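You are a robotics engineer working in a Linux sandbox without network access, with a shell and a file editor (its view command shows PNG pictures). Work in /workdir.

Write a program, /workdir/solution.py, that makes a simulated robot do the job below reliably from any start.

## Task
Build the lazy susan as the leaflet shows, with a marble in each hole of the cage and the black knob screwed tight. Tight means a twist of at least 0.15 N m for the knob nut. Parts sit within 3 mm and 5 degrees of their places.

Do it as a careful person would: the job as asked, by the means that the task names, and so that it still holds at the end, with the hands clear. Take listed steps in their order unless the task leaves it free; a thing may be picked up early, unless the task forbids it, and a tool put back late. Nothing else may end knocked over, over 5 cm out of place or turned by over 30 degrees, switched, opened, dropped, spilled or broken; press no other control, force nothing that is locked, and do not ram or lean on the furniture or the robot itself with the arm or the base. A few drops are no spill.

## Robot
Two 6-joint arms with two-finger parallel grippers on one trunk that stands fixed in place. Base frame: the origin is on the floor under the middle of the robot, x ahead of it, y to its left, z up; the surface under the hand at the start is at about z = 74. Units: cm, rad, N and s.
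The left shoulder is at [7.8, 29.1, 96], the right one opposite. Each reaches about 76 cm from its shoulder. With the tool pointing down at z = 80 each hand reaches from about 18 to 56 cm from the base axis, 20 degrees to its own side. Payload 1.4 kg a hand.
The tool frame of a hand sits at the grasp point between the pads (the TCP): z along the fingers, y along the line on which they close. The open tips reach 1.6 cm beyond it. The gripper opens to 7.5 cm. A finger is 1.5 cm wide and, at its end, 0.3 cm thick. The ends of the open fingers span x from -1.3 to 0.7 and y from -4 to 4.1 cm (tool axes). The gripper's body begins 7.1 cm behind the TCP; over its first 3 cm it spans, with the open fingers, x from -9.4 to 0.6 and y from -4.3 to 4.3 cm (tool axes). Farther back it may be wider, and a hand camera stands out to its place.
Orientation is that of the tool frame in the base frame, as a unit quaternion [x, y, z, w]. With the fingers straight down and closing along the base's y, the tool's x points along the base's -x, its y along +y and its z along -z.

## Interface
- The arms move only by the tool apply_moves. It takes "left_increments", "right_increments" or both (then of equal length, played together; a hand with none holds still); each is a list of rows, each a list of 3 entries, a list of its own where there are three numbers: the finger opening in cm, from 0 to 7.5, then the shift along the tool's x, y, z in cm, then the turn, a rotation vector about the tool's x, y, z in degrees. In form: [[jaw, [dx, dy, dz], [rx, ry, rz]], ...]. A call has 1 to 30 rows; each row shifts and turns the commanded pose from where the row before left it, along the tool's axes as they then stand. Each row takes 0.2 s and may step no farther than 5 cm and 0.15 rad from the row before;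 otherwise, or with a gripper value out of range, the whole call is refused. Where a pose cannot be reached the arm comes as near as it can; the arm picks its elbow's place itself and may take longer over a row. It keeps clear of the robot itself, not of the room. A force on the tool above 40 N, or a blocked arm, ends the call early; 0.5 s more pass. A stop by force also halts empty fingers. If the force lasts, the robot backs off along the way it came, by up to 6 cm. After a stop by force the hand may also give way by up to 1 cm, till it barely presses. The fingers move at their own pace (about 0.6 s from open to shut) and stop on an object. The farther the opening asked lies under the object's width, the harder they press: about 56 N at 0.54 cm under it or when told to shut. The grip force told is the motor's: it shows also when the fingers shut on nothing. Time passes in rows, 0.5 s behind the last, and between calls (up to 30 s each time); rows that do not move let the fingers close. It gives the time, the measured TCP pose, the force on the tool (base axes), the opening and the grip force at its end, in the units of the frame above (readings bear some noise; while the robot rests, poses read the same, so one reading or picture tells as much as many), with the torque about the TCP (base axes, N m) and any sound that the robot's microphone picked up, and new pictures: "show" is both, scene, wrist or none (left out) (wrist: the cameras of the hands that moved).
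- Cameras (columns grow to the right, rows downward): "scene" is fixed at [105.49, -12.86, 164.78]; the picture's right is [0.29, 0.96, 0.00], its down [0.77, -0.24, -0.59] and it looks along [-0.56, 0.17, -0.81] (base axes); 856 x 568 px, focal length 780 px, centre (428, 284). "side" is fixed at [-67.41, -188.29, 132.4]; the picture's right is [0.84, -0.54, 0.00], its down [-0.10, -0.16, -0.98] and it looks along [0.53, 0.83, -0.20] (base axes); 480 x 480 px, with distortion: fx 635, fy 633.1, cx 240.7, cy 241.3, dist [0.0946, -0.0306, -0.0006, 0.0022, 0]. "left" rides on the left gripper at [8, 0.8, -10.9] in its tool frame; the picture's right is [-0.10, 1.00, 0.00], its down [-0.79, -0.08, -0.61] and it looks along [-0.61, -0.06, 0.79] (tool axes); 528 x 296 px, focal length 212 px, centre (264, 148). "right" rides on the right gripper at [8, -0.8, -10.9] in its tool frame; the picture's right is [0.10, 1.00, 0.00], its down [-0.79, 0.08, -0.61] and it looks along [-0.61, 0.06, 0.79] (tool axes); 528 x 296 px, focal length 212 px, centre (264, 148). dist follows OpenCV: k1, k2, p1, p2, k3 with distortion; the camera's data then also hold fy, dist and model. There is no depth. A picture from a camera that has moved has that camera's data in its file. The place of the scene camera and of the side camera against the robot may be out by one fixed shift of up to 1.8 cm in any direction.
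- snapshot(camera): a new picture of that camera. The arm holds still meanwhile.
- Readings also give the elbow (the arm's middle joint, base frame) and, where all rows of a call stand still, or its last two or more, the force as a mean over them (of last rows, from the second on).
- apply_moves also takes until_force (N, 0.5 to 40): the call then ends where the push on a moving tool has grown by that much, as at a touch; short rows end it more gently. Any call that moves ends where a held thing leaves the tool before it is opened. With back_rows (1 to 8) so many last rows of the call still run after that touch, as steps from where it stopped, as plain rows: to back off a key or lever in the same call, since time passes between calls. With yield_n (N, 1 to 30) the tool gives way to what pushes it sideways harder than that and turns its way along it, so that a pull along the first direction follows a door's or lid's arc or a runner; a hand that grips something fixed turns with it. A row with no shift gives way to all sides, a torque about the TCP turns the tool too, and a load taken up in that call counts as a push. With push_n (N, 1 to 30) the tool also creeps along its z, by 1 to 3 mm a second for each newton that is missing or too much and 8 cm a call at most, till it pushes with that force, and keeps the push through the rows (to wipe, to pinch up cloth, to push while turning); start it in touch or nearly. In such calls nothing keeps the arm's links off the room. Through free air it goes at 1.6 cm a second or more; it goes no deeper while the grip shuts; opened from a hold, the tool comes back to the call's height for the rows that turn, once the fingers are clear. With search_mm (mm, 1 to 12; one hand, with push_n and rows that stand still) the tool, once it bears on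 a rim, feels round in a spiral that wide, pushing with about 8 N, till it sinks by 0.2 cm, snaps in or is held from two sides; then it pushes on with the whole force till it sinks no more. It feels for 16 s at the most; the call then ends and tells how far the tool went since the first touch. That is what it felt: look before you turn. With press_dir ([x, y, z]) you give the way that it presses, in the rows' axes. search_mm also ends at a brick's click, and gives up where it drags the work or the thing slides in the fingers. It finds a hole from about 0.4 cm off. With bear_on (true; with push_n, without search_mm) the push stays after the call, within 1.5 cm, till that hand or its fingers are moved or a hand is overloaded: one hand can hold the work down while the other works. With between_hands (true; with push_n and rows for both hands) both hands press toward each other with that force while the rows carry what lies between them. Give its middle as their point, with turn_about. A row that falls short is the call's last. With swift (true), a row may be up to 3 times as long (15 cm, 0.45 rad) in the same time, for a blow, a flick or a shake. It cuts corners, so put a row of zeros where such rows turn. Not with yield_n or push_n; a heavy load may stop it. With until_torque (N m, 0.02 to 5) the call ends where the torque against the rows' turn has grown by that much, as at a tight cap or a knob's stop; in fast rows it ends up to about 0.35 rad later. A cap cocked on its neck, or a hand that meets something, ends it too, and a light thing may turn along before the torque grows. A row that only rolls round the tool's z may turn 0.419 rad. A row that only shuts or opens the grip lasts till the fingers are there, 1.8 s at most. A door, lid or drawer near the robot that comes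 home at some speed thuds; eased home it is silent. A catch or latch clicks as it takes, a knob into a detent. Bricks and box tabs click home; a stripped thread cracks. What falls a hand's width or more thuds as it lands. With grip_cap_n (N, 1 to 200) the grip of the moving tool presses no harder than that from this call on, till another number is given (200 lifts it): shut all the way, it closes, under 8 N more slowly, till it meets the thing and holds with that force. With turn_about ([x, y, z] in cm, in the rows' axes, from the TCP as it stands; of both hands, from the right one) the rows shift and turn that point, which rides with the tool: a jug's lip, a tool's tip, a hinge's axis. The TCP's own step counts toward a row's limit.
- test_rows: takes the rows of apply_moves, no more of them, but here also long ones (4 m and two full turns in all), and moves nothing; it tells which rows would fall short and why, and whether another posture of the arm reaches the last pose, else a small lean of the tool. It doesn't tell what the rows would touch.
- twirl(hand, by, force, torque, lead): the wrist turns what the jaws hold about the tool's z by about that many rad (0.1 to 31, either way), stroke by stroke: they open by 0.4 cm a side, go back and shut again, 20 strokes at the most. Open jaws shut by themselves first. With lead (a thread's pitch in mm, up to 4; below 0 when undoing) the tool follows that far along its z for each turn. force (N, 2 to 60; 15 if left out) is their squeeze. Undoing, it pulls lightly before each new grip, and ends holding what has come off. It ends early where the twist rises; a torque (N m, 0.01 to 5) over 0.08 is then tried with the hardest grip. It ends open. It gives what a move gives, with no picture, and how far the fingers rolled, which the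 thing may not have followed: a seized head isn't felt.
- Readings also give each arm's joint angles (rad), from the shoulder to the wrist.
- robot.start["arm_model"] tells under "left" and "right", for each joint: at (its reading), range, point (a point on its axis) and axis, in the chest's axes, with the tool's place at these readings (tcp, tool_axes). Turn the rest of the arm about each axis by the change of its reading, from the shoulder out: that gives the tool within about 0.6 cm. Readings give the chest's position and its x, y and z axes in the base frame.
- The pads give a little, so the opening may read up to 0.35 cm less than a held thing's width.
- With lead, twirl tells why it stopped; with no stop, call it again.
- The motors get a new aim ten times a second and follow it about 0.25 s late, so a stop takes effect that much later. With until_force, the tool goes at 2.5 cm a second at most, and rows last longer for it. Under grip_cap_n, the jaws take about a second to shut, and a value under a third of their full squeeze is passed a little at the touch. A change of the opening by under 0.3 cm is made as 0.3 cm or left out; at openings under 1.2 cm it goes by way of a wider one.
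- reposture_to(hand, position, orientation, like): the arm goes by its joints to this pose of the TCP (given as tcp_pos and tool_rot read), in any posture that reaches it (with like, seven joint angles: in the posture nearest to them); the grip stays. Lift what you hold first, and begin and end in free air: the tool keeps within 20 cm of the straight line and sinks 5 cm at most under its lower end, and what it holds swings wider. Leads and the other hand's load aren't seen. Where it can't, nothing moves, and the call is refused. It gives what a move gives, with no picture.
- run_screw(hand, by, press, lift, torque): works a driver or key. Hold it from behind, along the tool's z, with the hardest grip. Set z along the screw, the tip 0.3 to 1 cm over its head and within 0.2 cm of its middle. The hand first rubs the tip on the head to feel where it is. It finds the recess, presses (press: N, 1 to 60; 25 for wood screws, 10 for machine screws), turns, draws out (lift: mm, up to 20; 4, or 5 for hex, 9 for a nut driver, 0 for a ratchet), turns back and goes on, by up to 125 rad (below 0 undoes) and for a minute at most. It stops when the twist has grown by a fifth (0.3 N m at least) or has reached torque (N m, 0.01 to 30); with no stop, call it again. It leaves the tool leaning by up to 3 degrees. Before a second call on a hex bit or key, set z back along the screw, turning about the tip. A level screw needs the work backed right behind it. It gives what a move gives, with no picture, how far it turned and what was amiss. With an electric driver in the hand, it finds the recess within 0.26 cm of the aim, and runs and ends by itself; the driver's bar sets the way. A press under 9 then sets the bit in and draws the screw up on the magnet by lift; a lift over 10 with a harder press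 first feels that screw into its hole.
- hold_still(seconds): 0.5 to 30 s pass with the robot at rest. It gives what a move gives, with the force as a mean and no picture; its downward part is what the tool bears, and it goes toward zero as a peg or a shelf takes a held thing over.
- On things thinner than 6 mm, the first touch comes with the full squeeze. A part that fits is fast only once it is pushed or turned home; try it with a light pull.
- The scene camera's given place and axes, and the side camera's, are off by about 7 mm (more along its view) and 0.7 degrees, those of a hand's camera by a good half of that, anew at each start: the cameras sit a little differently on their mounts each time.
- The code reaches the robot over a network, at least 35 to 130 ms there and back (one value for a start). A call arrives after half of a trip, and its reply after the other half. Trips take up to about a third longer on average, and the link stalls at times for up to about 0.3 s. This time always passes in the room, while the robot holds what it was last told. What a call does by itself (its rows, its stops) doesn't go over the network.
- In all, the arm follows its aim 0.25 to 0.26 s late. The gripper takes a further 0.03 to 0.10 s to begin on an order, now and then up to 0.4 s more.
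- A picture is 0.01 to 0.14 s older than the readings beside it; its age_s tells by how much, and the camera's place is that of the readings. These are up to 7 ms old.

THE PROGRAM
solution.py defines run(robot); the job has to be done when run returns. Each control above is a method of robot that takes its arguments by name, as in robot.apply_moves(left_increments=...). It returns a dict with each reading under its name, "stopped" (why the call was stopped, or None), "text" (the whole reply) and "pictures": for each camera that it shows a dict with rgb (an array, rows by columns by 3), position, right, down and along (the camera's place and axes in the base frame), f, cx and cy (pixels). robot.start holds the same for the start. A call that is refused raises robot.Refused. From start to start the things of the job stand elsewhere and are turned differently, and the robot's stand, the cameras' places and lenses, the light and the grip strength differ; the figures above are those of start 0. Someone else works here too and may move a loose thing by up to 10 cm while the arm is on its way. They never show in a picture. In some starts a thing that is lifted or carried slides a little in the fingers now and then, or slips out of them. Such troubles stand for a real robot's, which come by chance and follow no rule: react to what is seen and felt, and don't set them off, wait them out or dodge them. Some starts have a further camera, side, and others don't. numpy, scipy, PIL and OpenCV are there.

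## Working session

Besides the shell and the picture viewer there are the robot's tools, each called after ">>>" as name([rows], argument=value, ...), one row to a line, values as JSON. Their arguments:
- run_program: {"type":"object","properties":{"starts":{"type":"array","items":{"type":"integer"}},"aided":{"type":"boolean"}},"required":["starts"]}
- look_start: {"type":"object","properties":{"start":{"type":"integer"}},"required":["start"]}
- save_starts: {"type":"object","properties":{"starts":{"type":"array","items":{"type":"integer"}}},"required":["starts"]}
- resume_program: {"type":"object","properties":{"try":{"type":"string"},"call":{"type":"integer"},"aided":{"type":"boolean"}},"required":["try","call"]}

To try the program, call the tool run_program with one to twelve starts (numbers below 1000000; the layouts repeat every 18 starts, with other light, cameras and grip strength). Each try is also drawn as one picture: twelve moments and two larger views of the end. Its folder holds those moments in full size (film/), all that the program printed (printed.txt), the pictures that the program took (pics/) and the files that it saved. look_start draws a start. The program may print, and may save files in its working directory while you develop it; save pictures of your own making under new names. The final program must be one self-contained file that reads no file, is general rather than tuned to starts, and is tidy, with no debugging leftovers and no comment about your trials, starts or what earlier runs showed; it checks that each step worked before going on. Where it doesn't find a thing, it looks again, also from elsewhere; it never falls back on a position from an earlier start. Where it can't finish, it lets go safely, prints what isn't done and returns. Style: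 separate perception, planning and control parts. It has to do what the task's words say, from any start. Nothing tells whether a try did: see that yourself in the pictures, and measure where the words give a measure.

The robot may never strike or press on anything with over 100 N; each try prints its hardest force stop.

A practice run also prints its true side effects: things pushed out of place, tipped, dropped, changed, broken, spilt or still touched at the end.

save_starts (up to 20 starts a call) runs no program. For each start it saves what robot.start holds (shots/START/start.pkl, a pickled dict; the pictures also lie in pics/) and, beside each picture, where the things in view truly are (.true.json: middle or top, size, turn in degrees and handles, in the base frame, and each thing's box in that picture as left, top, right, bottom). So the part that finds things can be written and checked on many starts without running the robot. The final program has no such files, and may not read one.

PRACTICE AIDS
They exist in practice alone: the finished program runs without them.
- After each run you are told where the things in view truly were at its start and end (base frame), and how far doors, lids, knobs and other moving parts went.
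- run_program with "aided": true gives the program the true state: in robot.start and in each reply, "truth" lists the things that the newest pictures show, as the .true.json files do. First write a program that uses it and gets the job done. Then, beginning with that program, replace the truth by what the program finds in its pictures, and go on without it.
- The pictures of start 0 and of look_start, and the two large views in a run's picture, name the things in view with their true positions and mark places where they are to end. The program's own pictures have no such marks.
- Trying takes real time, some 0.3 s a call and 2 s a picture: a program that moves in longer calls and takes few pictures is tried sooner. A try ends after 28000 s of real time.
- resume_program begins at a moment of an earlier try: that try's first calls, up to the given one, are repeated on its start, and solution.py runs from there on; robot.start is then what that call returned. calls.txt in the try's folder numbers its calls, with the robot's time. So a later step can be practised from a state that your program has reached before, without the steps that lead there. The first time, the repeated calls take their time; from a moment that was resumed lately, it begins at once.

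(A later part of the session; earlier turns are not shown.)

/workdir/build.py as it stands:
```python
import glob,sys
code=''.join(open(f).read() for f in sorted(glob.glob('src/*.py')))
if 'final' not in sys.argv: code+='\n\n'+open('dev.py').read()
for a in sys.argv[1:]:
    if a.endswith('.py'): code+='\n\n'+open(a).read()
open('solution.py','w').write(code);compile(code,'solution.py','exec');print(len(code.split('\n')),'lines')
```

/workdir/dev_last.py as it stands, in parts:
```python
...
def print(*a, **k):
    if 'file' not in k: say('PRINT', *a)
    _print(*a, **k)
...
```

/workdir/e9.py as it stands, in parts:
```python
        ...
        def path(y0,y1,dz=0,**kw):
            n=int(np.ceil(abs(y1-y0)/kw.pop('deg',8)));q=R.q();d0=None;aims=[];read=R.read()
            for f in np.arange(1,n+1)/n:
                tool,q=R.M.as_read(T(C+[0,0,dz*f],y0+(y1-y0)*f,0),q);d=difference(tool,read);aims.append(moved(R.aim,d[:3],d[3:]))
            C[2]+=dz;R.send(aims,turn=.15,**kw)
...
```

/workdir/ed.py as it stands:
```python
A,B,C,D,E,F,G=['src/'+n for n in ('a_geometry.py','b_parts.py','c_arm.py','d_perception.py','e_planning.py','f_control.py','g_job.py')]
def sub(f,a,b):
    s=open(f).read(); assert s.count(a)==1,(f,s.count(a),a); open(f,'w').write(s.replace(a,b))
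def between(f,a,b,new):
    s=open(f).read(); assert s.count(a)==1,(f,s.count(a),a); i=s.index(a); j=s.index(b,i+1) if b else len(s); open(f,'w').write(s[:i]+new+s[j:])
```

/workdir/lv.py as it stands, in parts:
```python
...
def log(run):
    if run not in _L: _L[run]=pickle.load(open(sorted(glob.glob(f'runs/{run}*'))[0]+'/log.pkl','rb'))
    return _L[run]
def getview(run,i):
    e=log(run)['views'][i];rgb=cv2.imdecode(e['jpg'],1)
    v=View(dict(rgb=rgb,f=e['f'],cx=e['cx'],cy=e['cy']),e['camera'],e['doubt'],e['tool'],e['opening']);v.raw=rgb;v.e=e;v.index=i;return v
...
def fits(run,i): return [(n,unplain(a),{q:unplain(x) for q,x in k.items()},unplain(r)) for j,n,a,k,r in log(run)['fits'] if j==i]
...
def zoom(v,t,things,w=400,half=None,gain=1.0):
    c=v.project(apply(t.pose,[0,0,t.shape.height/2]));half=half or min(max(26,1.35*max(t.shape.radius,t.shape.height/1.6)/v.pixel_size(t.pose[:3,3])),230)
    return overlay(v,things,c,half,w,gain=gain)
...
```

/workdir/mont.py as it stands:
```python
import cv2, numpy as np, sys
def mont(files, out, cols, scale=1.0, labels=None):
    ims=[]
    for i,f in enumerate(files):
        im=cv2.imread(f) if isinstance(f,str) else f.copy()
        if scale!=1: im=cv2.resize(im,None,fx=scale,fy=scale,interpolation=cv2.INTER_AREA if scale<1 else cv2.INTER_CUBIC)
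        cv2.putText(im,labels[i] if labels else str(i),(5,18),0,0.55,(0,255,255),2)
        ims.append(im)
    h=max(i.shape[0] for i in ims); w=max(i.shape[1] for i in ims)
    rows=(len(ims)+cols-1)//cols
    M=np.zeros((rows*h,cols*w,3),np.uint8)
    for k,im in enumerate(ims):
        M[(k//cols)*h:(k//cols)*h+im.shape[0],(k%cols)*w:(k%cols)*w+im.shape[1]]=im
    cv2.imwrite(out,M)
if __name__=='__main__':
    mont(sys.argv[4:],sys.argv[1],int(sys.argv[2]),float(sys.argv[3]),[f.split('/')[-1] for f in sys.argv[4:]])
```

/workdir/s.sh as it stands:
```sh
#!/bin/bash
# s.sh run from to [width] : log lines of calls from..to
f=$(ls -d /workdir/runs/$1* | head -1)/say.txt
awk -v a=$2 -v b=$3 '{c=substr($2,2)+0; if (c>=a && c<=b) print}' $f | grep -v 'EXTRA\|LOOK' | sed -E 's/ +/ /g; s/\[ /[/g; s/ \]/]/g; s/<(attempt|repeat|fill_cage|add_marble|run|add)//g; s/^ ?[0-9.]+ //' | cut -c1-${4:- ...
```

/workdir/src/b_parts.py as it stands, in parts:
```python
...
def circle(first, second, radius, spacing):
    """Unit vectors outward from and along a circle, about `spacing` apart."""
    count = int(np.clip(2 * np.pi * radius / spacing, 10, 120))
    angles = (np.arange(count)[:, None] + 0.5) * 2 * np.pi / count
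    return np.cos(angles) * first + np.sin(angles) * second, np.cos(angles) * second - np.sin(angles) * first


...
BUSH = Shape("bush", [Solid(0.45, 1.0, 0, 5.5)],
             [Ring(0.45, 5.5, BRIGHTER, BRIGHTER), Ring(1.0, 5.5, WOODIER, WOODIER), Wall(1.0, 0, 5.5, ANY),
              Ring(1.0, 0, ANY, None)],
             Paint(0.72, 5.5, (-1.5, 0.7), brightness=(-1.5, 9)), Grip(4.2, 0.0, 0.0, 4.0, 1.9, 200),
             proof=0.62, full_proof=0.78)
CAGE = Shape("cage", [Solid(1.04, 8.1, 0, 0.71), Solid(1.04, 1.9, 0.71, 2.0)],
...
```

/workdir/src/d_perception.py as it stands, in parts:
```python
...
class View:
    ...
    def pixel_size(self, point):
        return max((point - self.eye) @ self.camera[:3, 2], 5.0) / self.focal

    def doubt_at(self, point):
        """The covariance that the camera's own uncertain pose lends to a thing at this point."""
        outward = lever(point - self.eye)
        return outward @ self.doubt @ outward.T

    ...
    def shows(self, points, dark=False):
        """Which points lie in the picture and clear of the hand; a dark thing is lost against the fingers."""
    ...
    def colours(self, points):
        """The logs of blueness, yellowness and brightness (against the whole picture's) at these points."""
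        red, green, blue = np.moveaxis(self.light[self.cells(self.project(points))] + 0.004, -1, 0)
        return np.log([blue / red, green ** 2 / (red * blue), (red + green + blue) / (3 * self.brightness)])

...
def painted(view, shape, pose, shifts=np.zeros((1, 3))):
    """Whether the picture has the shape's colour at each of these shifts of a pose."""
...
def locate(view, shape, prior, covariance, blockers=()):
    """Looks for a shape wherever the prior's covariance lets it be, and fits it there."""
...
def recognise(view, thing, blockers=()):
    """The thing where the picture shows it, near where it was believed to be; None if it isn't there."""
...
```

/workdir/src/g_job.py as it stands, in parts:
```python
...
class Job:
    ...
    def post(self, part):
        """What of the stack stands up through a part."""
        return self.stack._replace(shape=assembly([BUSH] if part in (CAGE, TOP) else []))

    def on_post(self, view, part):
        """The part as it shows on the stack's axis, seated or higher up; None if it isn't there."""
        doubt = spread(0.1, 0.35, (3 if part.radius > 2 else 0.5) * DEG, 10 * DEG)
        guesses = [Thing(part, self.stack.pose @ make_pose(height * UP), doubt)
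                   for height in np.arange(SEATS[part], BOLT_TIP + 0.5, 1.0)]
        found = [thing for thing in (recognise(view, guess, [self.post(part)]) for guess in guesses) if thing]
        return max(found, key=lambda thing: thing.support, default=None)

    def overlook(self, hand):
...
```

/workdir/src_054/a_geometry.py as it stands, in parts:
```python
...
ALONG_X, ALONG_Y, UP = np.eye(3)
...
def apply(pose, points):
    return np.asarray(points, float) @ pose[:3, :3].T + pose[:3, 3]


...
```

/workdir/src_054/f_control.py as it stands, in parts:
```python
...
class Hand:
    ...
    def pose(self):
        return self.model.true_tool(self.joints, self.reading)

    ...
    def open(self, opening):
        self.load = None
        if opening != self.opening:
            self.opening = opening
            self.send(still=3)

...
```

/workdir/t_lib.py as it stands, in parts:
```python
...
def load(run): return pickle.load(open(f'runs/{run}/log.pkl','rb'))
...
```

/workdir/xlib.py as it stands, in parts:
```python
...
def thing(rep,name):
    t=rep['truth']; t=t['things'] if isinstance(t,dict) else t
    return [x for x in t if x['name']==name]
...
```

```bash
cd /workdir; ./s.sh 055_start4028 130 182 175 | grep -v 'recognise bush NONE' 
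```

```text
c130 . r advance<set_on_deck<grip_from_above n 2 p [35.75 -5.7 81.81] yt 39 44 lag [-0.29 -0.32 -0.14] F [-1.2 -1.7 2.9] Tz 0.07 w 1.84 
c131 . r advance<set_on_deck<grip_from_above n 2 p [35.76 -5.74 81.49] yt 39 43 lag [-0.24 -0.33 -0.15] F [-0.7 -1.8 1.5] Tz 0.0 w 1.84 
c132 . r advance<set_on_deck<grip_from_above n 2 p [35.83 -5.73 81.35] yt 39 44 lag [-0.13 -0.33 0.01] F [-0.9 0.2 2.8] Tz -0.01 w 1.84 
c133 . r advance<set_on_deck<grip_from_above n 2 p [35.72 -5.68 80.92] yt 39 44 lag [-0.16 -0.29 -0.12] F [-0.4 -0.3 2.2] Tz 0.02 w 1.84 
c134 . r advance<set_on_deck<grip_from_above n 2 p [35.67 -5.71 80.65] yt 39 44 lag [-0.19 -0.29 -0.08] F [0.6 0.2 3.2] Tz -0.02 w 1.84 
c135 . r advance<set_on_deck<grip_from_above n 2 p [35.68 -5.66 80.34] yt 39 43 lag [-0.19 -0.24 -0.09] F [-0.2 -1.2 3.3] Tz 0.05 w 1.84 
c136 . r advance<set_on_deck<grip_from_above n 2 p [35.71 -5.71 80.] yt 39 43 lag [-0.18 -0.25 -0.12] F [-3.3 -3.4 9.8] Tz 0.02 w 1.84 
c137 . r ease<release<set_on_deck n 2 p [35.75 -5.71 80.05] yt 39 43 lag [-0.14 -0.25 -0.27] F [-0.7 1.2 2.6] Tz 0.01 w 1.84 
c138 . r open<release<set_on_deck n 3 p [35.75 -5.72 80.1] yt 39 44 lag [-0.13 -0.26 -0.23] F [0.3 0.2 -1.9] Tz 0.01 w 4.04 
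c139 . r move<release<set_on_deck n 4 p [35.95 -5.52 82.64] yt 39 44 lag [0.08 -0.05 -0.2] F [0.2 -0.5 -3.6] Tz 0.05 w 4.04 
c140 . r open<examine<fetch n 3 p [35.93 -5.53 82.63] yt 39 44 lag [0.06 -0.06 -0.21] F [0.6 0. -2.7] Tz 0.01 w 7.5 
c141 . r travel<look_from<examine n 20 p [33.11 -5.61 90.17] yt -16 1 lag [0.26 -0.08 -0.06] F [-6.5 -4. -1.] Tz 0.04 w 7.5 
c142 . r look<look<look_from n 1 p [33.11 -5.61 90.17] yt -16 1 lag [0.26 -0.08 -0.06] F [-6.3 -3.4 -0.9] Tz 0.07 w 7.5 
c143 . r travel<look_from<examine n 11 p [33.94 -7.96 90.06] yt 38 1 lag [0.18 -0.08 0.03] F [-5.3 -4.8 -1.5] Tz -0.03 w 7.5 
c144 . r look<look<look_from n 1 p [33.94 -7.96 90.08] yt 38 1 lag [0.18 -0.08 0.05] F [0.8 0. 1.3] Tz -0.02 w 7.5 
c145 . r travel<look_from<examine n 11 p [36.36 -8.52 89.82] yt 94 1 lag [-0.06 -0.22 -0.08] F [4.7 4.3 -0.2] Tz -0.01 w 7.5 
c146 . r look<look<look_from n 1 p [36.35 -8.52 89.82] yt 94 1 lag [-0.07 -0.22 -0.08] F [5.2 3.9 0.] Tz -0.04 w 7.5 
c146 STANCE [47, 48, 49] bush at [35.72 -5.71 75.92] 0 [35.67 -5.72 76.14] hd 1 lean 0 sup 0.94 true [33.8, -5.6, 78.7] tilt 0 0.5s
c147 . r open<inspect<fetch n 3 p [36.45 -8.49 89.86] yt 94 1 lag [0.03 -0.19 -0.05] F [-2. -1.1 -1.4] Tz -0.03 w 4.0 
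c148 . r travel<inspect<fetch n 11 p [35.7 -5.51 89.91] yt 41 1 lag [0.09 0.03 -0.01] F [-5.2 -4.9 -2.] Tz 0.06 w 4.0 
c149 . r look<look<inspect n 1 p [35.7 -5.51 89.92] yt 41 1 lag [0.09 0.03 0.] F [-6.1 -4.5 -1.5] Tz 0.05 w 4.0 
c149 FIT 50 find_again bush [35.86 -5.74 75.77] sup 0.90 sd [0.05 0.04 0.18] err [2.07 -0.14 -0.18] tilt 0/0.3 0.0s
c150 . r move<grasp<pick_up n 7 p [35.64 -6.02 83.41] yt 39 0 lag [-0.09 -0.22 0.14] F [0.6 0.6 1.7] Tz 0.06 w 4.0 
c151 . r look<look<grasp n 1 p [35.66 -6. 83.33] yt 39 0 lag [-0.07 -0.2 0.06] F [-5.7 -4.7 0.6] Tz 0.07 w 4.0 
c151 PRINT Trying again: the bush is no longer where it was.
c152 . r let_go n 4 p [35.73 -5.76 84.96] yt 39 0 lag [0.01 0.03 -0.31] F [0.4 0.3 -2.8] Tz 0.06 w 4.0 
c153 . r let_go n 2 p [35.72 -5.77 86.63] yt 39 0 lag [0.02 0.01 -0.3] F [0.5 0.1 -2.2] Tz 0.08 w 4.0 
c154 . r travel<look_on_post n 6 p [27.67 -6.42 89.78] yt 48 7 lag [-0.23 -0.08 -0.13] F [4.2 3.8 0.] Tz -0.01 w 4.0 
c155 . r look<look<look_on_post n 1 p [27.67 -6.42 89.77] yt 48 7 lag [-0.23 -0.08 -0.14] F [4. 3.9 0.4] Tz -0.01 w 4.0 
c155 FIT 52 find_again stack [30.12 -2.98 74.1] sup 0.93 sd [0.01 0.01 0.04] err [2.01 0.02 0.1] tilt 0/0.1 0.0s
c156 . r travel<rest<work_with n 14 p [26.94 -35.97 97.26] yt 54 22 lag [-0.28 -0.07 0.1] F [-2.5 1.9 -2.4] Tz -0.04 w 4.0 
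c157 . l open<look_on_post n 3 p [27.04 30.21 96.89] yt -70 22 lag [-0.02 0.07 -0.12] F [-2. -2.4 -2.2] Tz 0.04 w 4.0 
c158 . l travel<look_on_post n 14 p [28.31 -0.77 89.25] yt -55 9 lag [-0. -0.19 0.03] F [-3.2 5.3 -0.4] Tz -0.11 w 4.0 
c159 . l look<look<look_on_post n 1 p [28.31 -0.77 89.26] yt -55 9 lag [-0. -0.19 0.04] F [-3.2 5. -0.3] Tz -0.04 w 4.0 
c159 FIT 53 find_again stack [29.94 -2.97 74.04] sup 0.95 sd [0.01 0.01 0.04] err [1.83 0.02 0.04] tilt 0/0.2 0.0s
c160 . l travel<rest<work_with n 14 p [27.12 30.39 96.86] yt -68 21 lag [0.12 0.17 -0.1] F [-2.4 -0.9 -3.4] Tz 0.05 w 4.0 
c161 . r open<examine<fetch n 3 p [26.97 -35.92 97.29] yt 54 22 lag [-0.25 -0.03 0.13] F [-1.9 1.2 -1.4] Tz -0.05 w 7.5 
c162 . r travel<look_from<examine n 14 p [33.58 -5.77 89.5] yt -15 2 lag [0.27 -0.16 -0.28] F [-4.1 -4.1 -0.6] Tz 0.04 w 7.5 
c163 . r look<look<look_from n 1 p [33.58 -5.77 89.5] yt -15 2 lag [0.27 -0.16 -0.28] F [-4.3 -3.8 -0.2] Tz 0.06 w 7.5 
c164 . r travel<look_from<examine n 11 p [34.02 -7.86 90.04] yt 38 1 lag [0.14 -0.05 -0.07] F [-1.5 -1.3 -0.4] Tz -0.02 w 7.5 
c165 . r look<look<look_from n 1 p [34.02 -7.86 90.04] yt 38 1 lag [0.14 -0.05 -0.07] F [-0.9 -1.2 -0.8] Tz -0.01 w 7.5 
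c166 . r travel<look_from<examine n 11 p [36.48 -8.67 89.71] yt 94 1 lag [-0.09 -0.31 -0.16] F [5.8 4.8 0.7] Tz -0.02 w 7.5 
c167 . r look<look<look_from n 1 p [36.48 -8.67 89.71] yt 94 1 lag [-0.09 -0.31 -0.16] F [5.2 4.2 -0.3] Tz -0.08 w 7.5 
c167 STANCE [54, 55, 56] bush at [35.86 -5.74 75.77] 0 [35.65 -5.59 76.06] hd 1 lean 1 sup 0.90 true [33.8, -5.6, 78.7] tilt 0 0.5s
c168 . r open<inspect<fetch n 3 p [36.48 -8.65 89.72] yt 94 1 lag [-0.09 -0.29 -0.15] F [1.8 0.7 -2.1] Tz -0.06 w 4.0 
c169 . r travel<inspect<fetch n 11 p [35.91 -5.37 90.02] yt 40 1 lag [0.15 0. 0.07] F [-5.6 -4.9 -0.5] Tz 0.04 w 4.0 
c170 . r look<look<inspect n 1 p [35.9 -5.38 90.01] yt 40 1 lag [0.14 -0.01 0.06] F [-5.7 -4. -1.9] Tz 0.07 w 4.0 
c170 FIT 57 find_again bush [35.84 -5.78 75.85] sup 0.89 sd [0.05 0.04 0.18] err [2.06 -0.2 -0.1] tilt 0/0.5 0.0s
c171 . r move<grasp<pick_up n 7 p [35.71 -6.02 83.47] yt 39 1 lag [0.05 -0.22 0.2] F [-0.1 -0.3 2.1] Tz 0.05 w 4.0 
c172 . r look<look<grasp n 1 p [35.69 -6.05 83.45] yt 39 1 lag [0.03 -0.25 0.18] F [0.6 1.3 1.7] Tz 0.08 w 4.0 
c172 PRINT Trying again: the bush is no longer where it was.
c173 . r let_go n 4 p [35.81 -5.93 84.95] yt 39 1 lag [0.16 -0.14 -0.33] F [0.1 0.3 -4.3] Tz 0.04 w 4.0 
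c174 . r let_go n 2 p [35.82 -5.88 86.44] yt 39 0 lag [0.19 -0.1 -0.37] F [-0.4 -0.6 -2.6] Tz 0.01 w 4.0 
c175 . r travel<look_on_post n 6 p [27.46 -6.36 90.01] yt 48 7 lag [-0.08 -0.08 -0.09] F [2.7 2.7 -0.5] Tz 0.0 w 4.0 
c176 . r look<look<look_on_post n 1 p [27.5 -6.33 89.99] yt 48 7 lag [-0.05 -0.05 -0.11] F [4.5 3.9 0.1] Tz -0.02 w 4.0 
c176 FIT 59 find_again stack [30.12 -2.96 74.11] sup 0.95 sd [0.01 0.01 0.04] err [2.02 0.03 0.11] tilt 0/0.1 0.0s
c177 . r travel<rest<work_with n 14 p [26.74 -36.02 97.31] yt 53 22 lag [-0.3 -0.1 0.18] F [-2.9 2.7 -3.2] Tz -0.05 w 4.0 
c178 . l travel<look_on_post n 14 p [28.18 -0.73 89.18] yt -55 9 lag [0. -0.06 -0.03] F [-3.6 5.7 -0.7] Tz -0.05 w 4.0 
c179 . l look<look<look_on_post n 1 p [28.17 -0.71 89.18] yt -55 9 lag [-0.01 -0.04 -0.03] F [-3.3 5.1 -0.3] Tz -0.03 w 4.0 
c179 FIT 60 recognise bush [30.73 -2.35 77.86] sup 0.65 sd [0.08 0.09 0.17] err [-3.1 3.24 1.91] tilt 0/0.8 0.0s
c180 . l move<grasp n 5 p [30.69 -2.54 85.52] yt -52 0 lag [0.03 -0.25 0.13] F [-4.7 6.7 -0.1] Tz -0.05 w 4.0 
c181 . l look<look<grasp n 1 p [30.65 -2.49 85.53] yt -52 0 lag [-0.01 -0.2 0.14] F [-4. 6.6 -1.9] Tz -0.03 w 4.0 
c181 PRINT Trying again: the bush is no longer where it was.
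c182 . l let_go n 4 p [30.67 -2.35 87.02] yt -52 0 lag [0.02 -0.06 -0.37] F [-0.1 -0.8 -2.2] Tz -0.08 w 4.0 
```

```bash
cd /workdir; cat > t10.py <<'E'
from lv import *
ims=[]
for run,i in [('055_start4028',50),('055_start4028',51),('055_start4028',58),('055_start4028',68),('055_start4028',60),('055_start4028',70)]:
    v=getview(run,i)
    fs=[f for f in fits(run,i) if f[0] in('recognise','find_again') and f[1][0].shape is BUSH]
    fs=[f for f in fs if f[3]][:1] or fs[:1]
    for n,a,k,r in fs:
        th=a[0]
        cov=th.covariance+v.doubt_at(th.pose[:3,3])
        fit=locate(v,th.shape,th.pose,cov,a[1] if len(a)>1 and n=='recognise' else ())
        paint=th.shape.paint
        pts=apply(fit.pose, paint.radius * circle(ALONG_X, ALONG_Y, 1, 0.5)[0] + paint.z * UP)
        print(run,i,n,fit.support,fit.pose[:3,3]-th.pose[:3,3],painted(v,th.shape,fit.pose),np.median(v.colours(pts),1),v.shows(pts).mean(), th.shape.radius/v.pixel_size(fit.pose[:3,3]),np.sqrt(np.diag(cov))[:3])
        ims.append(zoom(v,fit,[fit],400,half=45))
mont(ims,'v/lv.png',3,1,['']*len(ims))
E
python t10.py
```

```text
055_start4028 50 find_again 0.8958660969808951 [ 0.18 -0.01 -0.37] [ True] [-0.44 -0.06 -0.48] 1.0 8.75912813068469 [0.42 0.45 0.27]
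055_start4028 51 recognise 0.7586676515909635 [ 0.17 -0.04  0.11] [False] [-0.77 -0.02 -2.17] 1.0 10.96453253154385 [0.39 0.42 0.24]
055_start4028 58 recognise 0.7796911948516465 [ 0.06 -0.01  0.17] [False] [-0.75 -0.03 -2.13] 1.0 10.987566293656664 [0.39 0.42 0.24]
055_start4028 68 recognise 0.8757784766257649 [0.04 0.02 0.15] [False] [-0.7  -0.02 -2.23] 1.0 10.974076029061372 [0.39 0.42 0.24]
055_start4028 60 recognise 0.6526097594033221 [ 0.61  0.62 -0.25] [ True] [-0.32 -0.02  1.67] 1.0 8.798095698012252 [0.41 0.36 0.37]
055_start4028 70 recognise 0.8646082028120352 [ 0.12  0.08 -0.16] [ True] [-0.61 -0.06  0.17] 1.0 8.100625968419354 [0.37 0.35 0.37]
```

View /workdir/v/lv.png

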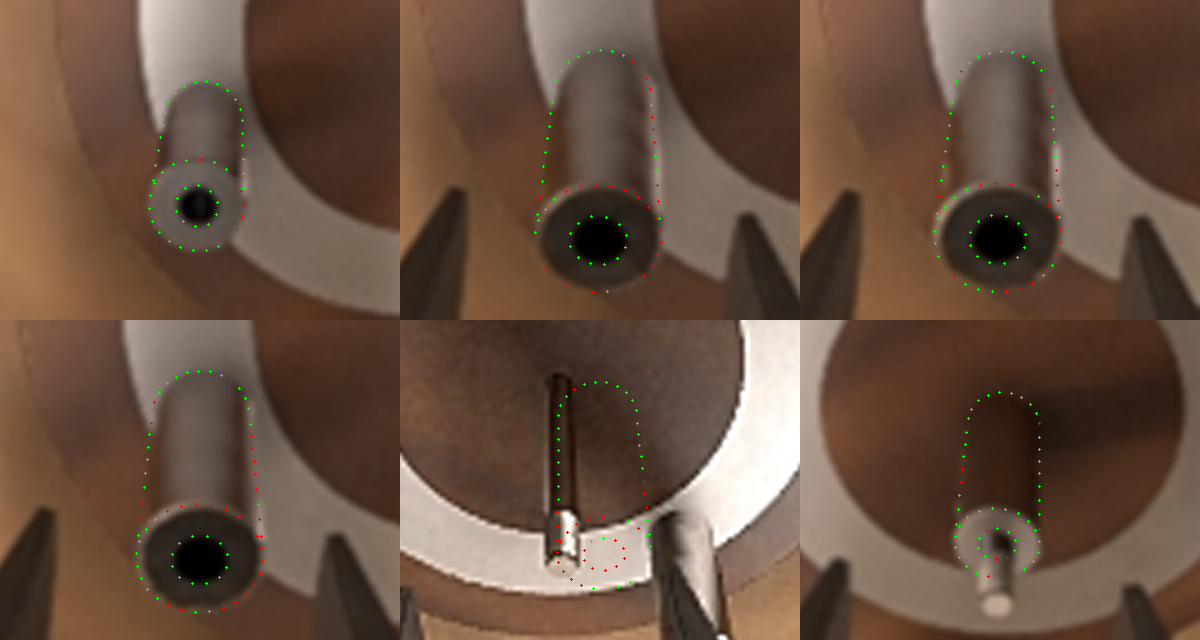

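```bash
cd /workdir; cat > st17.py <<'E'
"""best on-post support per view and part, with what came next"""
from lv import *
import os,collections
rows=collections.defaultdict(list)
for d in sorted(glob.glob('runs/0[2-5]*')):
    if not os.path.exists(d+'/log.pkl') or int(d[5:8])<25: continue
    L=pickle.load(open(d+'/log.pkl','rb'))
    best={}
    for j,n,a,k,r in L['fits']:
        if n!='recognise' or j<0 or not r: continue
        tag=L['views'][j]['tag']
        if not ('look_on_post' in tag or 'screw_knob' in tag or tag.startswith('look<attempt') or tag.startswith('attempt')): continue
        name=r[1][1]
        if name=='stack': continue
        if (j,name) not in best or r[4]>best[j,name][0]: best[j,name]=(r[4],r[2][2,3]-74,np.linalg.norm((r[2]-a[0][2])[:2,3]))
    for (j,name),(s,z,o) in best.items(): rows[name].append((s,z,o,d[5:],j))
for name,r in rows.items():
    r.sort();print(name,len(r),'pct',np.percentile([x[0] for x in r],[1,5,25,50]),'off',np.percentile([x[2] for x in r],[50,95,100]))
    for x in r[:7]: print('   %.2f z %.2f off %.2f'%x[:3],*x[3:])
E
python st17.py
```

```text
bush 102 pct [0.8  0.87 0.91 0.93] off [0.17 0.34 0.87]
   0.65 z 3.86 off 0.87 055_start4028 60
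   0.80 z 2.03 off 0.50 027_start3009 49
   0.85 z 2.25 off 0.19 026_start2021 49
   0.85 z 1.78 off 0.27 034_start4028 48
   0.86 z 1.84 off 0.15 055_start4028 70
   0.87 z 2.29 off 0.14 026_start2023 47
   0.87 z 2.58 off 0.11 028_start2028 47
cage 82 pct [0.8  0.84 0.88 0.94] off [0.27 0.44 0.52]
   0.79 z 2.00 off 0.23 025_start1015 56
   0.80 z 2.07 off 0.21 047_start5007 54
   0.83 z 2.15 off 0.36 026_start2027 63
   0.84 z 2.09 off 0.33 025_start1016 73
   0.84 z 2.17 off 0.30 054_start3025 65
   0.84 z 2.02 off 0.26 027_start3012 54
   0.84 z 2.05 off 0.23 026_start2016 54
top 83 pct [0.66 0.7  0.79 0.82] off [0.18 0.28 0.68]
   0.65 z 4.15 off 0.13 048_start2018 72
   0.66 z 4.21 off 0.14 026_start2018 98
   0.66 z 4.09 off 0.05 048_start2018 82
   0.67 z 4.20 off 0.16 048_start2018 122
   0.70 z 4.24 off 0.13 048_start5004 88
   0.71 z 4.20 off 0.16 027_start3010 92
   0.72 z 4.26 off 0.11 027_start3013 88
washer 42 pct [0.9  0.95 1.   1.  ] off [0.13 0.23 0.28]
   0.87 z 7.77 off 0.04 028_start2028 90
   0.95 z 7.46 off 0.12 027_start3007 90
   0.95 z 7.78 off 0.12 027_start3009 92
   0.95 z 7.72 off 0.08 028_start3019 100
   0.97 z 7.66 off 0.12 026_start2021 92
   0.97 z 7.87 off 0.23 028_start3024 90
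   0.98 z 7.70 off 0.15 026_start2019 95
knob 80 pct [0.87 0.88 0.92 0.94] off [0.16 0.44 0.47]
   0.86 z 8.75 off 0.47 026_start2021 117
   0.87 z 0.62 off 0.09 025_start1012 98
   0.88 z 8.37 off 0.13 026_start2023 115
   0.88 z 0.12 off 0.11 026_start2027 101
   0.88 z 0.54 off 0.08 027_start3010 99
   0.88 z 0.09 off 0.15 025_start1017 94
   0.88 z 0.11 off 0.25 026_start2017 92
```

```bash
cd /workdir; cat > /tmp/e.py <<'E'
from ed import *
sub(B,'proof=0.62, full_proof=0.78)','proof=0.62, full_proof=0.7)')
sub(G,'''        found = [thing for thing in (recognise(view, guess, [self.post(part)]) for guess in guesses) if thing]
        return max(found, key=lambda thing: thing.support, default=None)
''','''        found = filter(None, (recognise(view, guess, [self.post(part)]) for guess in guesses))
        # The post's own edges lend a narrow part some support even where it is missing.
        likely = [thing for thing in found if part.radius > 2 or thing.support > 0.72]
        return max(likely, key=lambda thing: thing.support, default=None)
''')
E
PYTHONPATH=. python /tmp/e.py; for r in 055_start3025 055_start7006; do echo == $r; c=$(grep 'PRINT Trying' runs/$r/say.txt | head -1 | awk '{print substr($2,2)}'); ./s.sh $r $((c-6)) $((c+22)) 170 | grep -v NONE; done
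```

```text
== 055_start3025
c211 . r advance<grasp<pick_up n 4 p [60.1 -40.79 79.26] yt -11 24 lag [-0.14 0.03 0.04] F [-10.6 3.6 1.8] Tz 0.05 w 6.01 
c212 . r advance<grasp<pick_up n 4 p [60.41 -40.85 78.56] yt -11 24 lag [-0.16 -0.01 0.07] F [-10.3 2.5 1.] Tz 0.04 w 6.01 
c213 . r advance<grasp<pick_up n 4 p [60.84 -40.88 77.9] yt -11 24 lag [-0.03 -0. 0.16] F [-11.5 2.2 1.] Tz 0.05 w 6.01 
c214 . r advance<grasp<pick_up n 3 p [60.93 -40.85 77.22] yt -11 24 lag [-0.16 0.07 0.15] F [-11.7 2.2 2.3] Tz 0.02 w 6.01 
c215 . r shut<grasp<pick_up n 3 p [61.01 -40.91 77.24] yt -11 24 lag [-0.08 0.01 0.18] F [-11.5 2.5 2.2] Tz 0.03 w 3.65 
c216 . r move<pick_up<fetch n 6 p [60.92 -40.84 78.69] yt -11 23 lag [-0.17 0.08 -0.88] F [0.4 0.5 -4.3] Tz 0.07 w 3.65 
c217 . r travel<line_up<thread n 21 p [56.17 -36.02 87.53] yt -5 23 lag [27.17 -29.97 -1.26] F [-7.9 0.8 -1.5] Tz -0.01 w 0.0 heard: thud stopped in row 6 (right hand): t
c217 PRINT Trying again: the cage slipped out of the fingers.
c218 . r open<let_go n 3 p [56.07 -35.99 87.53] yt -5 23 lag [-0.1 0.02 -0.01] F [-2.4 -0.9 0.3] Tz -0.02 w 6.51 
c219 . r open<look_on_post n 3 p [56.07 -35.99 87.53] yt -4 23 lag [-0.1 0.02 -0.01] F [-0.6 0. -0.3] Tz -0.02 w 6.03 
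c220 . r travel<look_on_post n 17 p [27.55 -8.81 89.61] yt 45 8 lag [-0.1 0.19 -0.18] F [-0.8 -1.3 -2.7] Tz 0.08 w 6.03 
c221 . r look<look<look_on_post n 1 p [27.57 -8.84 89.67] yt 45 8 lag [-0.09 0.17 -0.13] F [0. -0.5 -1.5] Tz 0.07 w 6.03 
c222 . r travel<rest<work_with n 14 p [26.77 -39.02 97.15] yt 46 21 lag [-0.31 0.17 0.02] F [-2.4 1.5 -2.6] Tz -0.07 w 6.03 
c223 . l open<look_on_post n 3 p [27.05 27.05 97.02] yt -78 22 lag [0.09 0.11 -0.12] F [-0.1 0.3 -0.1] Tz 0.05 w 6.01 
c224 . l travel<look_on_post n 14 p [28.74 -3.91 89.21] yt -57 9 lag [0.24 -0.09 -0.1] F [-4.6 6. -1.7] Tz -0.07 w 6.01 
c225 . l look<look<look_on_post n 1 p [28.75 -3.94 89.18] yt -57 9 lag [0.25 -0.12 -0.13] F [-4.9 6.9 -1.9] Tz -0.06 w 6.01 
c226 . l travel<rest<work_with n 14 p [26.9 27.18 97.1] yt -77 21 lag [0.16 0.07 -0.03] F [2. -0.6 -1.1] Tz 0.1 w 6.01 
c227 . r open<survey<candidates n 3 p [26.76 -38.98 97.2] yt 46 21 lag [-0.32 0.21 0.07] F [1.6 -0.3 1.7] Tz -0.03 w 7.5 
c228 . r travel<survey<candidates n 13 p [26.51 -40.88 94.95] yt -27 1 lag [-0.1 0.13 0.04] F [-4.2 2.7 -1.3] Tz 0.05 w 7.5 
c229 . r look<look<survey n 1 p [26.52 -40.88 94.96] yt -27 1 lag [-0.09 0.13 0.05] F [-3.3 2.5 -2.5] Tz 0.04 w 7.5 
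c229 FIT 60 scan cage [62.75 -41.44 75.15] sup 1.00 sd [0.28 0.07 0.2] err [-0.59 -1.03 0.05] tilt 3/2.4 0.2s
c230 . r travel<survey<candidates n 9 p [42.21 -44.45 95.] yt -22 4 lag [-0.03 0.29 0.04] F [-7.7 2.6 -2.3] Tz 0.03 w 7.5 
c231 . r look<look<survey n 1 p [42.19 -44.45 95.] yt -22 4 lag [-0.05 0.29 0.04] F [-7.1 3.3 -2.6] Tz 0.02 w 7.5 
c231 FIT 61 scan cage [62.88 -41.13 75.23] sup 1.00 sd [0.07 0.01 0.07] err [-0.47 -0.72 0.13] tilt 3/2.9 0.3s
c232 . r travel<survey<candidates n 14 p [41.3 -13.65 95.14] yt 24 4 lag [-0.07 0.16 0.19] F [-0.7 0.1 0.5] Tz -0.05 w 7.5 
c233 . r look<look<survey n 1 p [41.3 -13.65 95.14] yt 24 4 lag [-0.07 0.16 0.19] F [-1.4 0.9 0.3] Tz -0.06 w 7.5 
c233 FIT 62 scan cage [62.94 -41.14 75.27] sup 0.99 sd [0.06 0.04 0.06] err [-0.41 -0.74 0.17] tilt 3/3.2 0.3s
c234 . r travel<survey<candidates n 9 p [25.35 -18.11 94.98] yt 32 1 lag [-0.21 -0.14 0.16] F [4.4 2.9 1.5] Tz -0.04 w 7.5 
c235 . r look<look<survey n 1 p [25.33 -18.09 94.98] yt 32 1 lag [-0.24 -0.13 0.16] F [4.3 1.4 0.9] Tz -0.05 w 7.5 
c235 FIT 63 scan cage [62.93 -40.76 75.15] sup 0.99 sd [0.1 0.04 0.07] err [-0.43 -0.36 0.05] tilt 3/3.2 0.4s
c236 . r travel<go_over_stack<preview n 8 p [29.48 -6.44 88.02] yt 45 28 lag [-0.32 -0.18 0.32] F [-0.1 -1.2 2.6] Tz -0.05 w 7.5 
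c237 . r look<look<go_over_stack n 1 p [29.5 -6.43 88.02] yt 45 28 lag [-0.31 -0.17 0.32] F [0.6 -1.2 1.9] Tz -0.03 w 7.5 
c237 FIT 64 find_again stack [29.84 -5.96 74.03] sup 0.98 sd [0.02 0.02 0.03] err [-0.55 -0.37 0.03] tilt 0/0.2 0.0s
c238 . l look<look<preview n 1 p [26.85 27.13 97.16] yt -77 21 lag [0.11 0.03 0.02] F [1. 0.7 -1.] Tz 0.07 w 6.01 
c238 FIT 65 find_again stack [30.04 -6.62 74.01] sup 0.99 sd [0.03 0.14 0.09] err [-0.38 -1.02 0.01] tilt 0/0.3 0.0s
c239 . r open<inspect<fetch n 3 p [29.43 -6.43 87.99] yt 45 28 lag [-0.37 -0.17 0.29] F [1.8 1. 1.3] Tz -0.04 w 6.01 
== 055_start7006
c201 . r advance<grasp<pick_up n 4 p [62.18 -30.09 78.95] yt -0 28 lag [0.54 0.56 0.48] F [-10.6 -0.7 1.5] Tz 0.07 w 6.0 
c202 . r advance<grasp<pick_up n 4 p [62.63 -30.03 78.19] yt -0 28 lag [0.61 0.58 0.42] F [-10.5 -0.5 1.2] Tz 0.01 w 6.0 
c203 . r advance<grasp<pick_up n 4 p [63.02 -30.05 77.54] yt -0 28 lag [0.63 0.58 0.48] F [-6.3 -1. 1.5] Tz 0.02 w 6.0 
c204 . r advance<grasp<pick_up n 3 p [63.24 -30.06 77.11] yt -0 28 lag [0.64 0.56 0.55] F [-12.3 0. 2.6] Tz 0.09 w 6.0 
c205 . r shut<grasp<pick_up n 3 p [63.32 -29.99 77.08] yt -0 28 lag [0.71 0.62 0.51] F [-12.7 0. 3.7] Tz 0.08 w 3.7 
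c206 . r move<pick_up<fetch n 6 p [63.2 -30. 78.73] yt -0 28 lag [0.58 0.61 -0.32] F [-0.2 -0.5 -4.2] Tz 0.03 w 3.7 
c207 . r travel<line_up<thread n 21 p [57.08 -24.42 87.29] yt 8 27 lag [27.43 -25.35 -1.19] F [0.6 0.2 -2.9] Tz -0.07 w 0.0 stopped in row 6 (right hand): the held thing 
c207 PRINT Trying again: the cage slipped out of the fingers.
c208 . r open<let_go n 3 p [57.07 -24.43 87.24] yt 8 27 lag [-0.02 -0.01 -0.05] F [-0.9 0. -1.1] Tz -0.02 w 6.5 
c209 . r open<look_on_post n 3 p [57.05 -24.44 87.22] yt 8 27 lag [-0.04 -0.02 -0.07] F [0.3 -0.9 0.] Tz 0.0 w 6.0 
c210 . r travel<look_on_post n 16 p [28.23 -0.04 89.88] yt 55 9 lag [0.05 0.03 -0.01] F [-3.8 -4.8 -1.7] Tz 0.06 w 6.0 
c211 . r look<look<look_on_post n 1 p [28.23 -0.05 89.89] yt 55 9 lag [0.05 0.02 0.] F [-4.2 -5.3 -2.] Tz 0.09 w 6.0 
c212 . r travel<rest<work_with n 14 p [27.09 -30.17 96.96] yt 69 21 lag [0.14 -0.06 -0.06] F [-2.7 1.4 -3.3] Tz -0.03 w 6.0 
c213 . l open<look_on_post n 3 p [26.85 35.86 97.07] yt -54 22 lag [-0.17 -0.05 -0.14] F [-0.3 0.2 0.2] Tz -0.03 w 6.04 
c214 . l travel<look_on_post n 14 p [28.13 5.29 88.99] yt -49 8 lag [0.07 -0.16 -0.2] F [-3.4 4.7 -1.1] Tz -0.06 w 6.04 
c215 . l look<look<look_on_post n 1 p [28.12 5.3 88.99] yt -49 8 lag [0.06 -0.15 -0.2] F [-2.1 4.7 -0.8] Tz -0.05 w 6.04 
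c216 . l travel<rest<work_with n 14 p [26.69 36.15 97.08] yt -54 21 lag [-0.25 0.13 -0.12] F [-1.8 -2.1 -3.] Tz 0.03 w 6.04 
c217 . r open<survey<candidates n 3 p [27.1 -30.19 96.99] yt 69 21 lag [0.15 -0.07 -0.03] F [-2.5 1.4 -1.3] Tz -0.06 w 7.5 
c218 . r travel<survey<candidates n 16 p [26.2 -40.72 95.05] yt -27 1 lag [0.05 0.02 0.01] F [-4.3 1.3 -1.8] Tz 0.06 w 7.5 
c219 . r look<look<survey n 1 p [26.2 -40.72 95.05] yt -27 1 lag [0.05 0.02 0.01] F [-3.5 2.3 -2.] Tz 0.03 w 7.5 
c219 FIT 60 scan cage [63.21 -28.58 74.86] sup 1.00 sd [0.29 0.1 0.21] err [3. 0.2 -0.24] tilt 3/1.3 0.2s
c220 . r travel<survey<candidates n 9 p [42.27 -44.75 94.99] yt -22 4 lag [0.16 -0.12 0.01] F [-8.3 1.6 -2.6] Tz 0.02 w 7.5 
c221 . r look<look<survey n 1 p [42.26 -44.74 94.99] yt -22 4 lag [0.15 -0.11 0.01] F [-8. 2.5 -1.3] Tz 0.03 w 7.5 
c221 FIT 61 scan cage [61.89 -28.68 75.19] sup 1.00 sd [0.05 0.03 0.06] err [1.71 0.06 0.09] tilt 3/3.3 0.3s
c222 . r travel<survey<candidates n 14 p [41.26 -13.45 95.04] yt 25 4 lag [0.07 -0.04 0.04] F [-7.1 -3.3 -2.2] Tz 0.03 w 7.5 
c223 . r look<look<survey n 1 p [41.26 -13.45 95.04] yt 25 4 lag [0.07 -0.04 0.04] F [-6.9 -3.8 -2.7] Tz 0.02 w 7.5 
c223 FIT 62 scan cage [61.99 -28.76 75.11] sup 1.00 sd [0.04 0.02 0.05] err [1.81 -0.02 0.01] tilt 3/3.3 0.3s
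c224 . r travel<survey<candidates n 9 p [25.55 -17.94 94.96] yt 32 1 lag [0.12 -0.17 0.01] F [4.7 2.2 0.9] Tz 0.06 w 7.5 
c225 . r look<look<survey n 1 p [25.55 -17.94 94.96] yt 32 1 lag [0.12 -0.17 0.01] F [4.4 1.4 1.6] Tz 0.03 w 7.5 
c225 FIT 63 scan cage [62.33 -28.48 74.88] sup 1.00 sd [0.14 0.03 0.1] err [2.15 0.27 -0.22] tilt 3/2.9 0.3s
c226 . r travel<go_over_stack<preview n 11 p [29.4 2.4 87.71] yt 53 27 lag [-0.19 -0.27 -0.08] F [-3.6 -4.2 -0.6] Tz -0.08 w 7.5 
c227 . r look<look<go_over_stack n 1 p [29.41 2.42 87.72] yt 53 27 lag [-0.18 -0.25 -0.07] F [-3.4 -4.7 0.4] Tz -0.08 w 7.5 
c227 FIT 64 find_again stack [29.97 2.94 74.01] sup 0.99 sd [0.01 0.02 0.03] err [1.57 0.24 0.01] tilt 0/0.1 0.0s
c228 . l look<look<preview n 1 p [26.76 36.1 97.15] yt -53 21 lag [-0.18 0.08 -0.05] F [0.2 -0.6 0.1] Tz 0.06 w 6.04 
c228 FIT 65 find_again stack [30.03 2.3 73.99] sup 0.99 sd [0.03 0.12 0.08] err [1.63 -0.41 -0.01] tilt 0/0.1 0.0s
c229 . r open<inspect<fetch n 3 p [29.41 2.46 87.72] yt 53 28 lag [-0.18 -0.21 -0.07] F [-1.9 -3.3 0.8] Tz -0.06 w 6.0 
```

```bash
cd /workdir; python build.py final; awk 'length>120{print FILENAME": "FNR}' solution.py; grep -n 'say(\|truth\|pickle\|open(.*\.\(txt\|pkl\)' solution.py; python -m pyflakes solution.py 2>&1 | head; cp solution.py final_d.py; rm -rf src_056; cp -r src src_056
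```

```text
2030 lines
python3.13: No module named pyflakes
```

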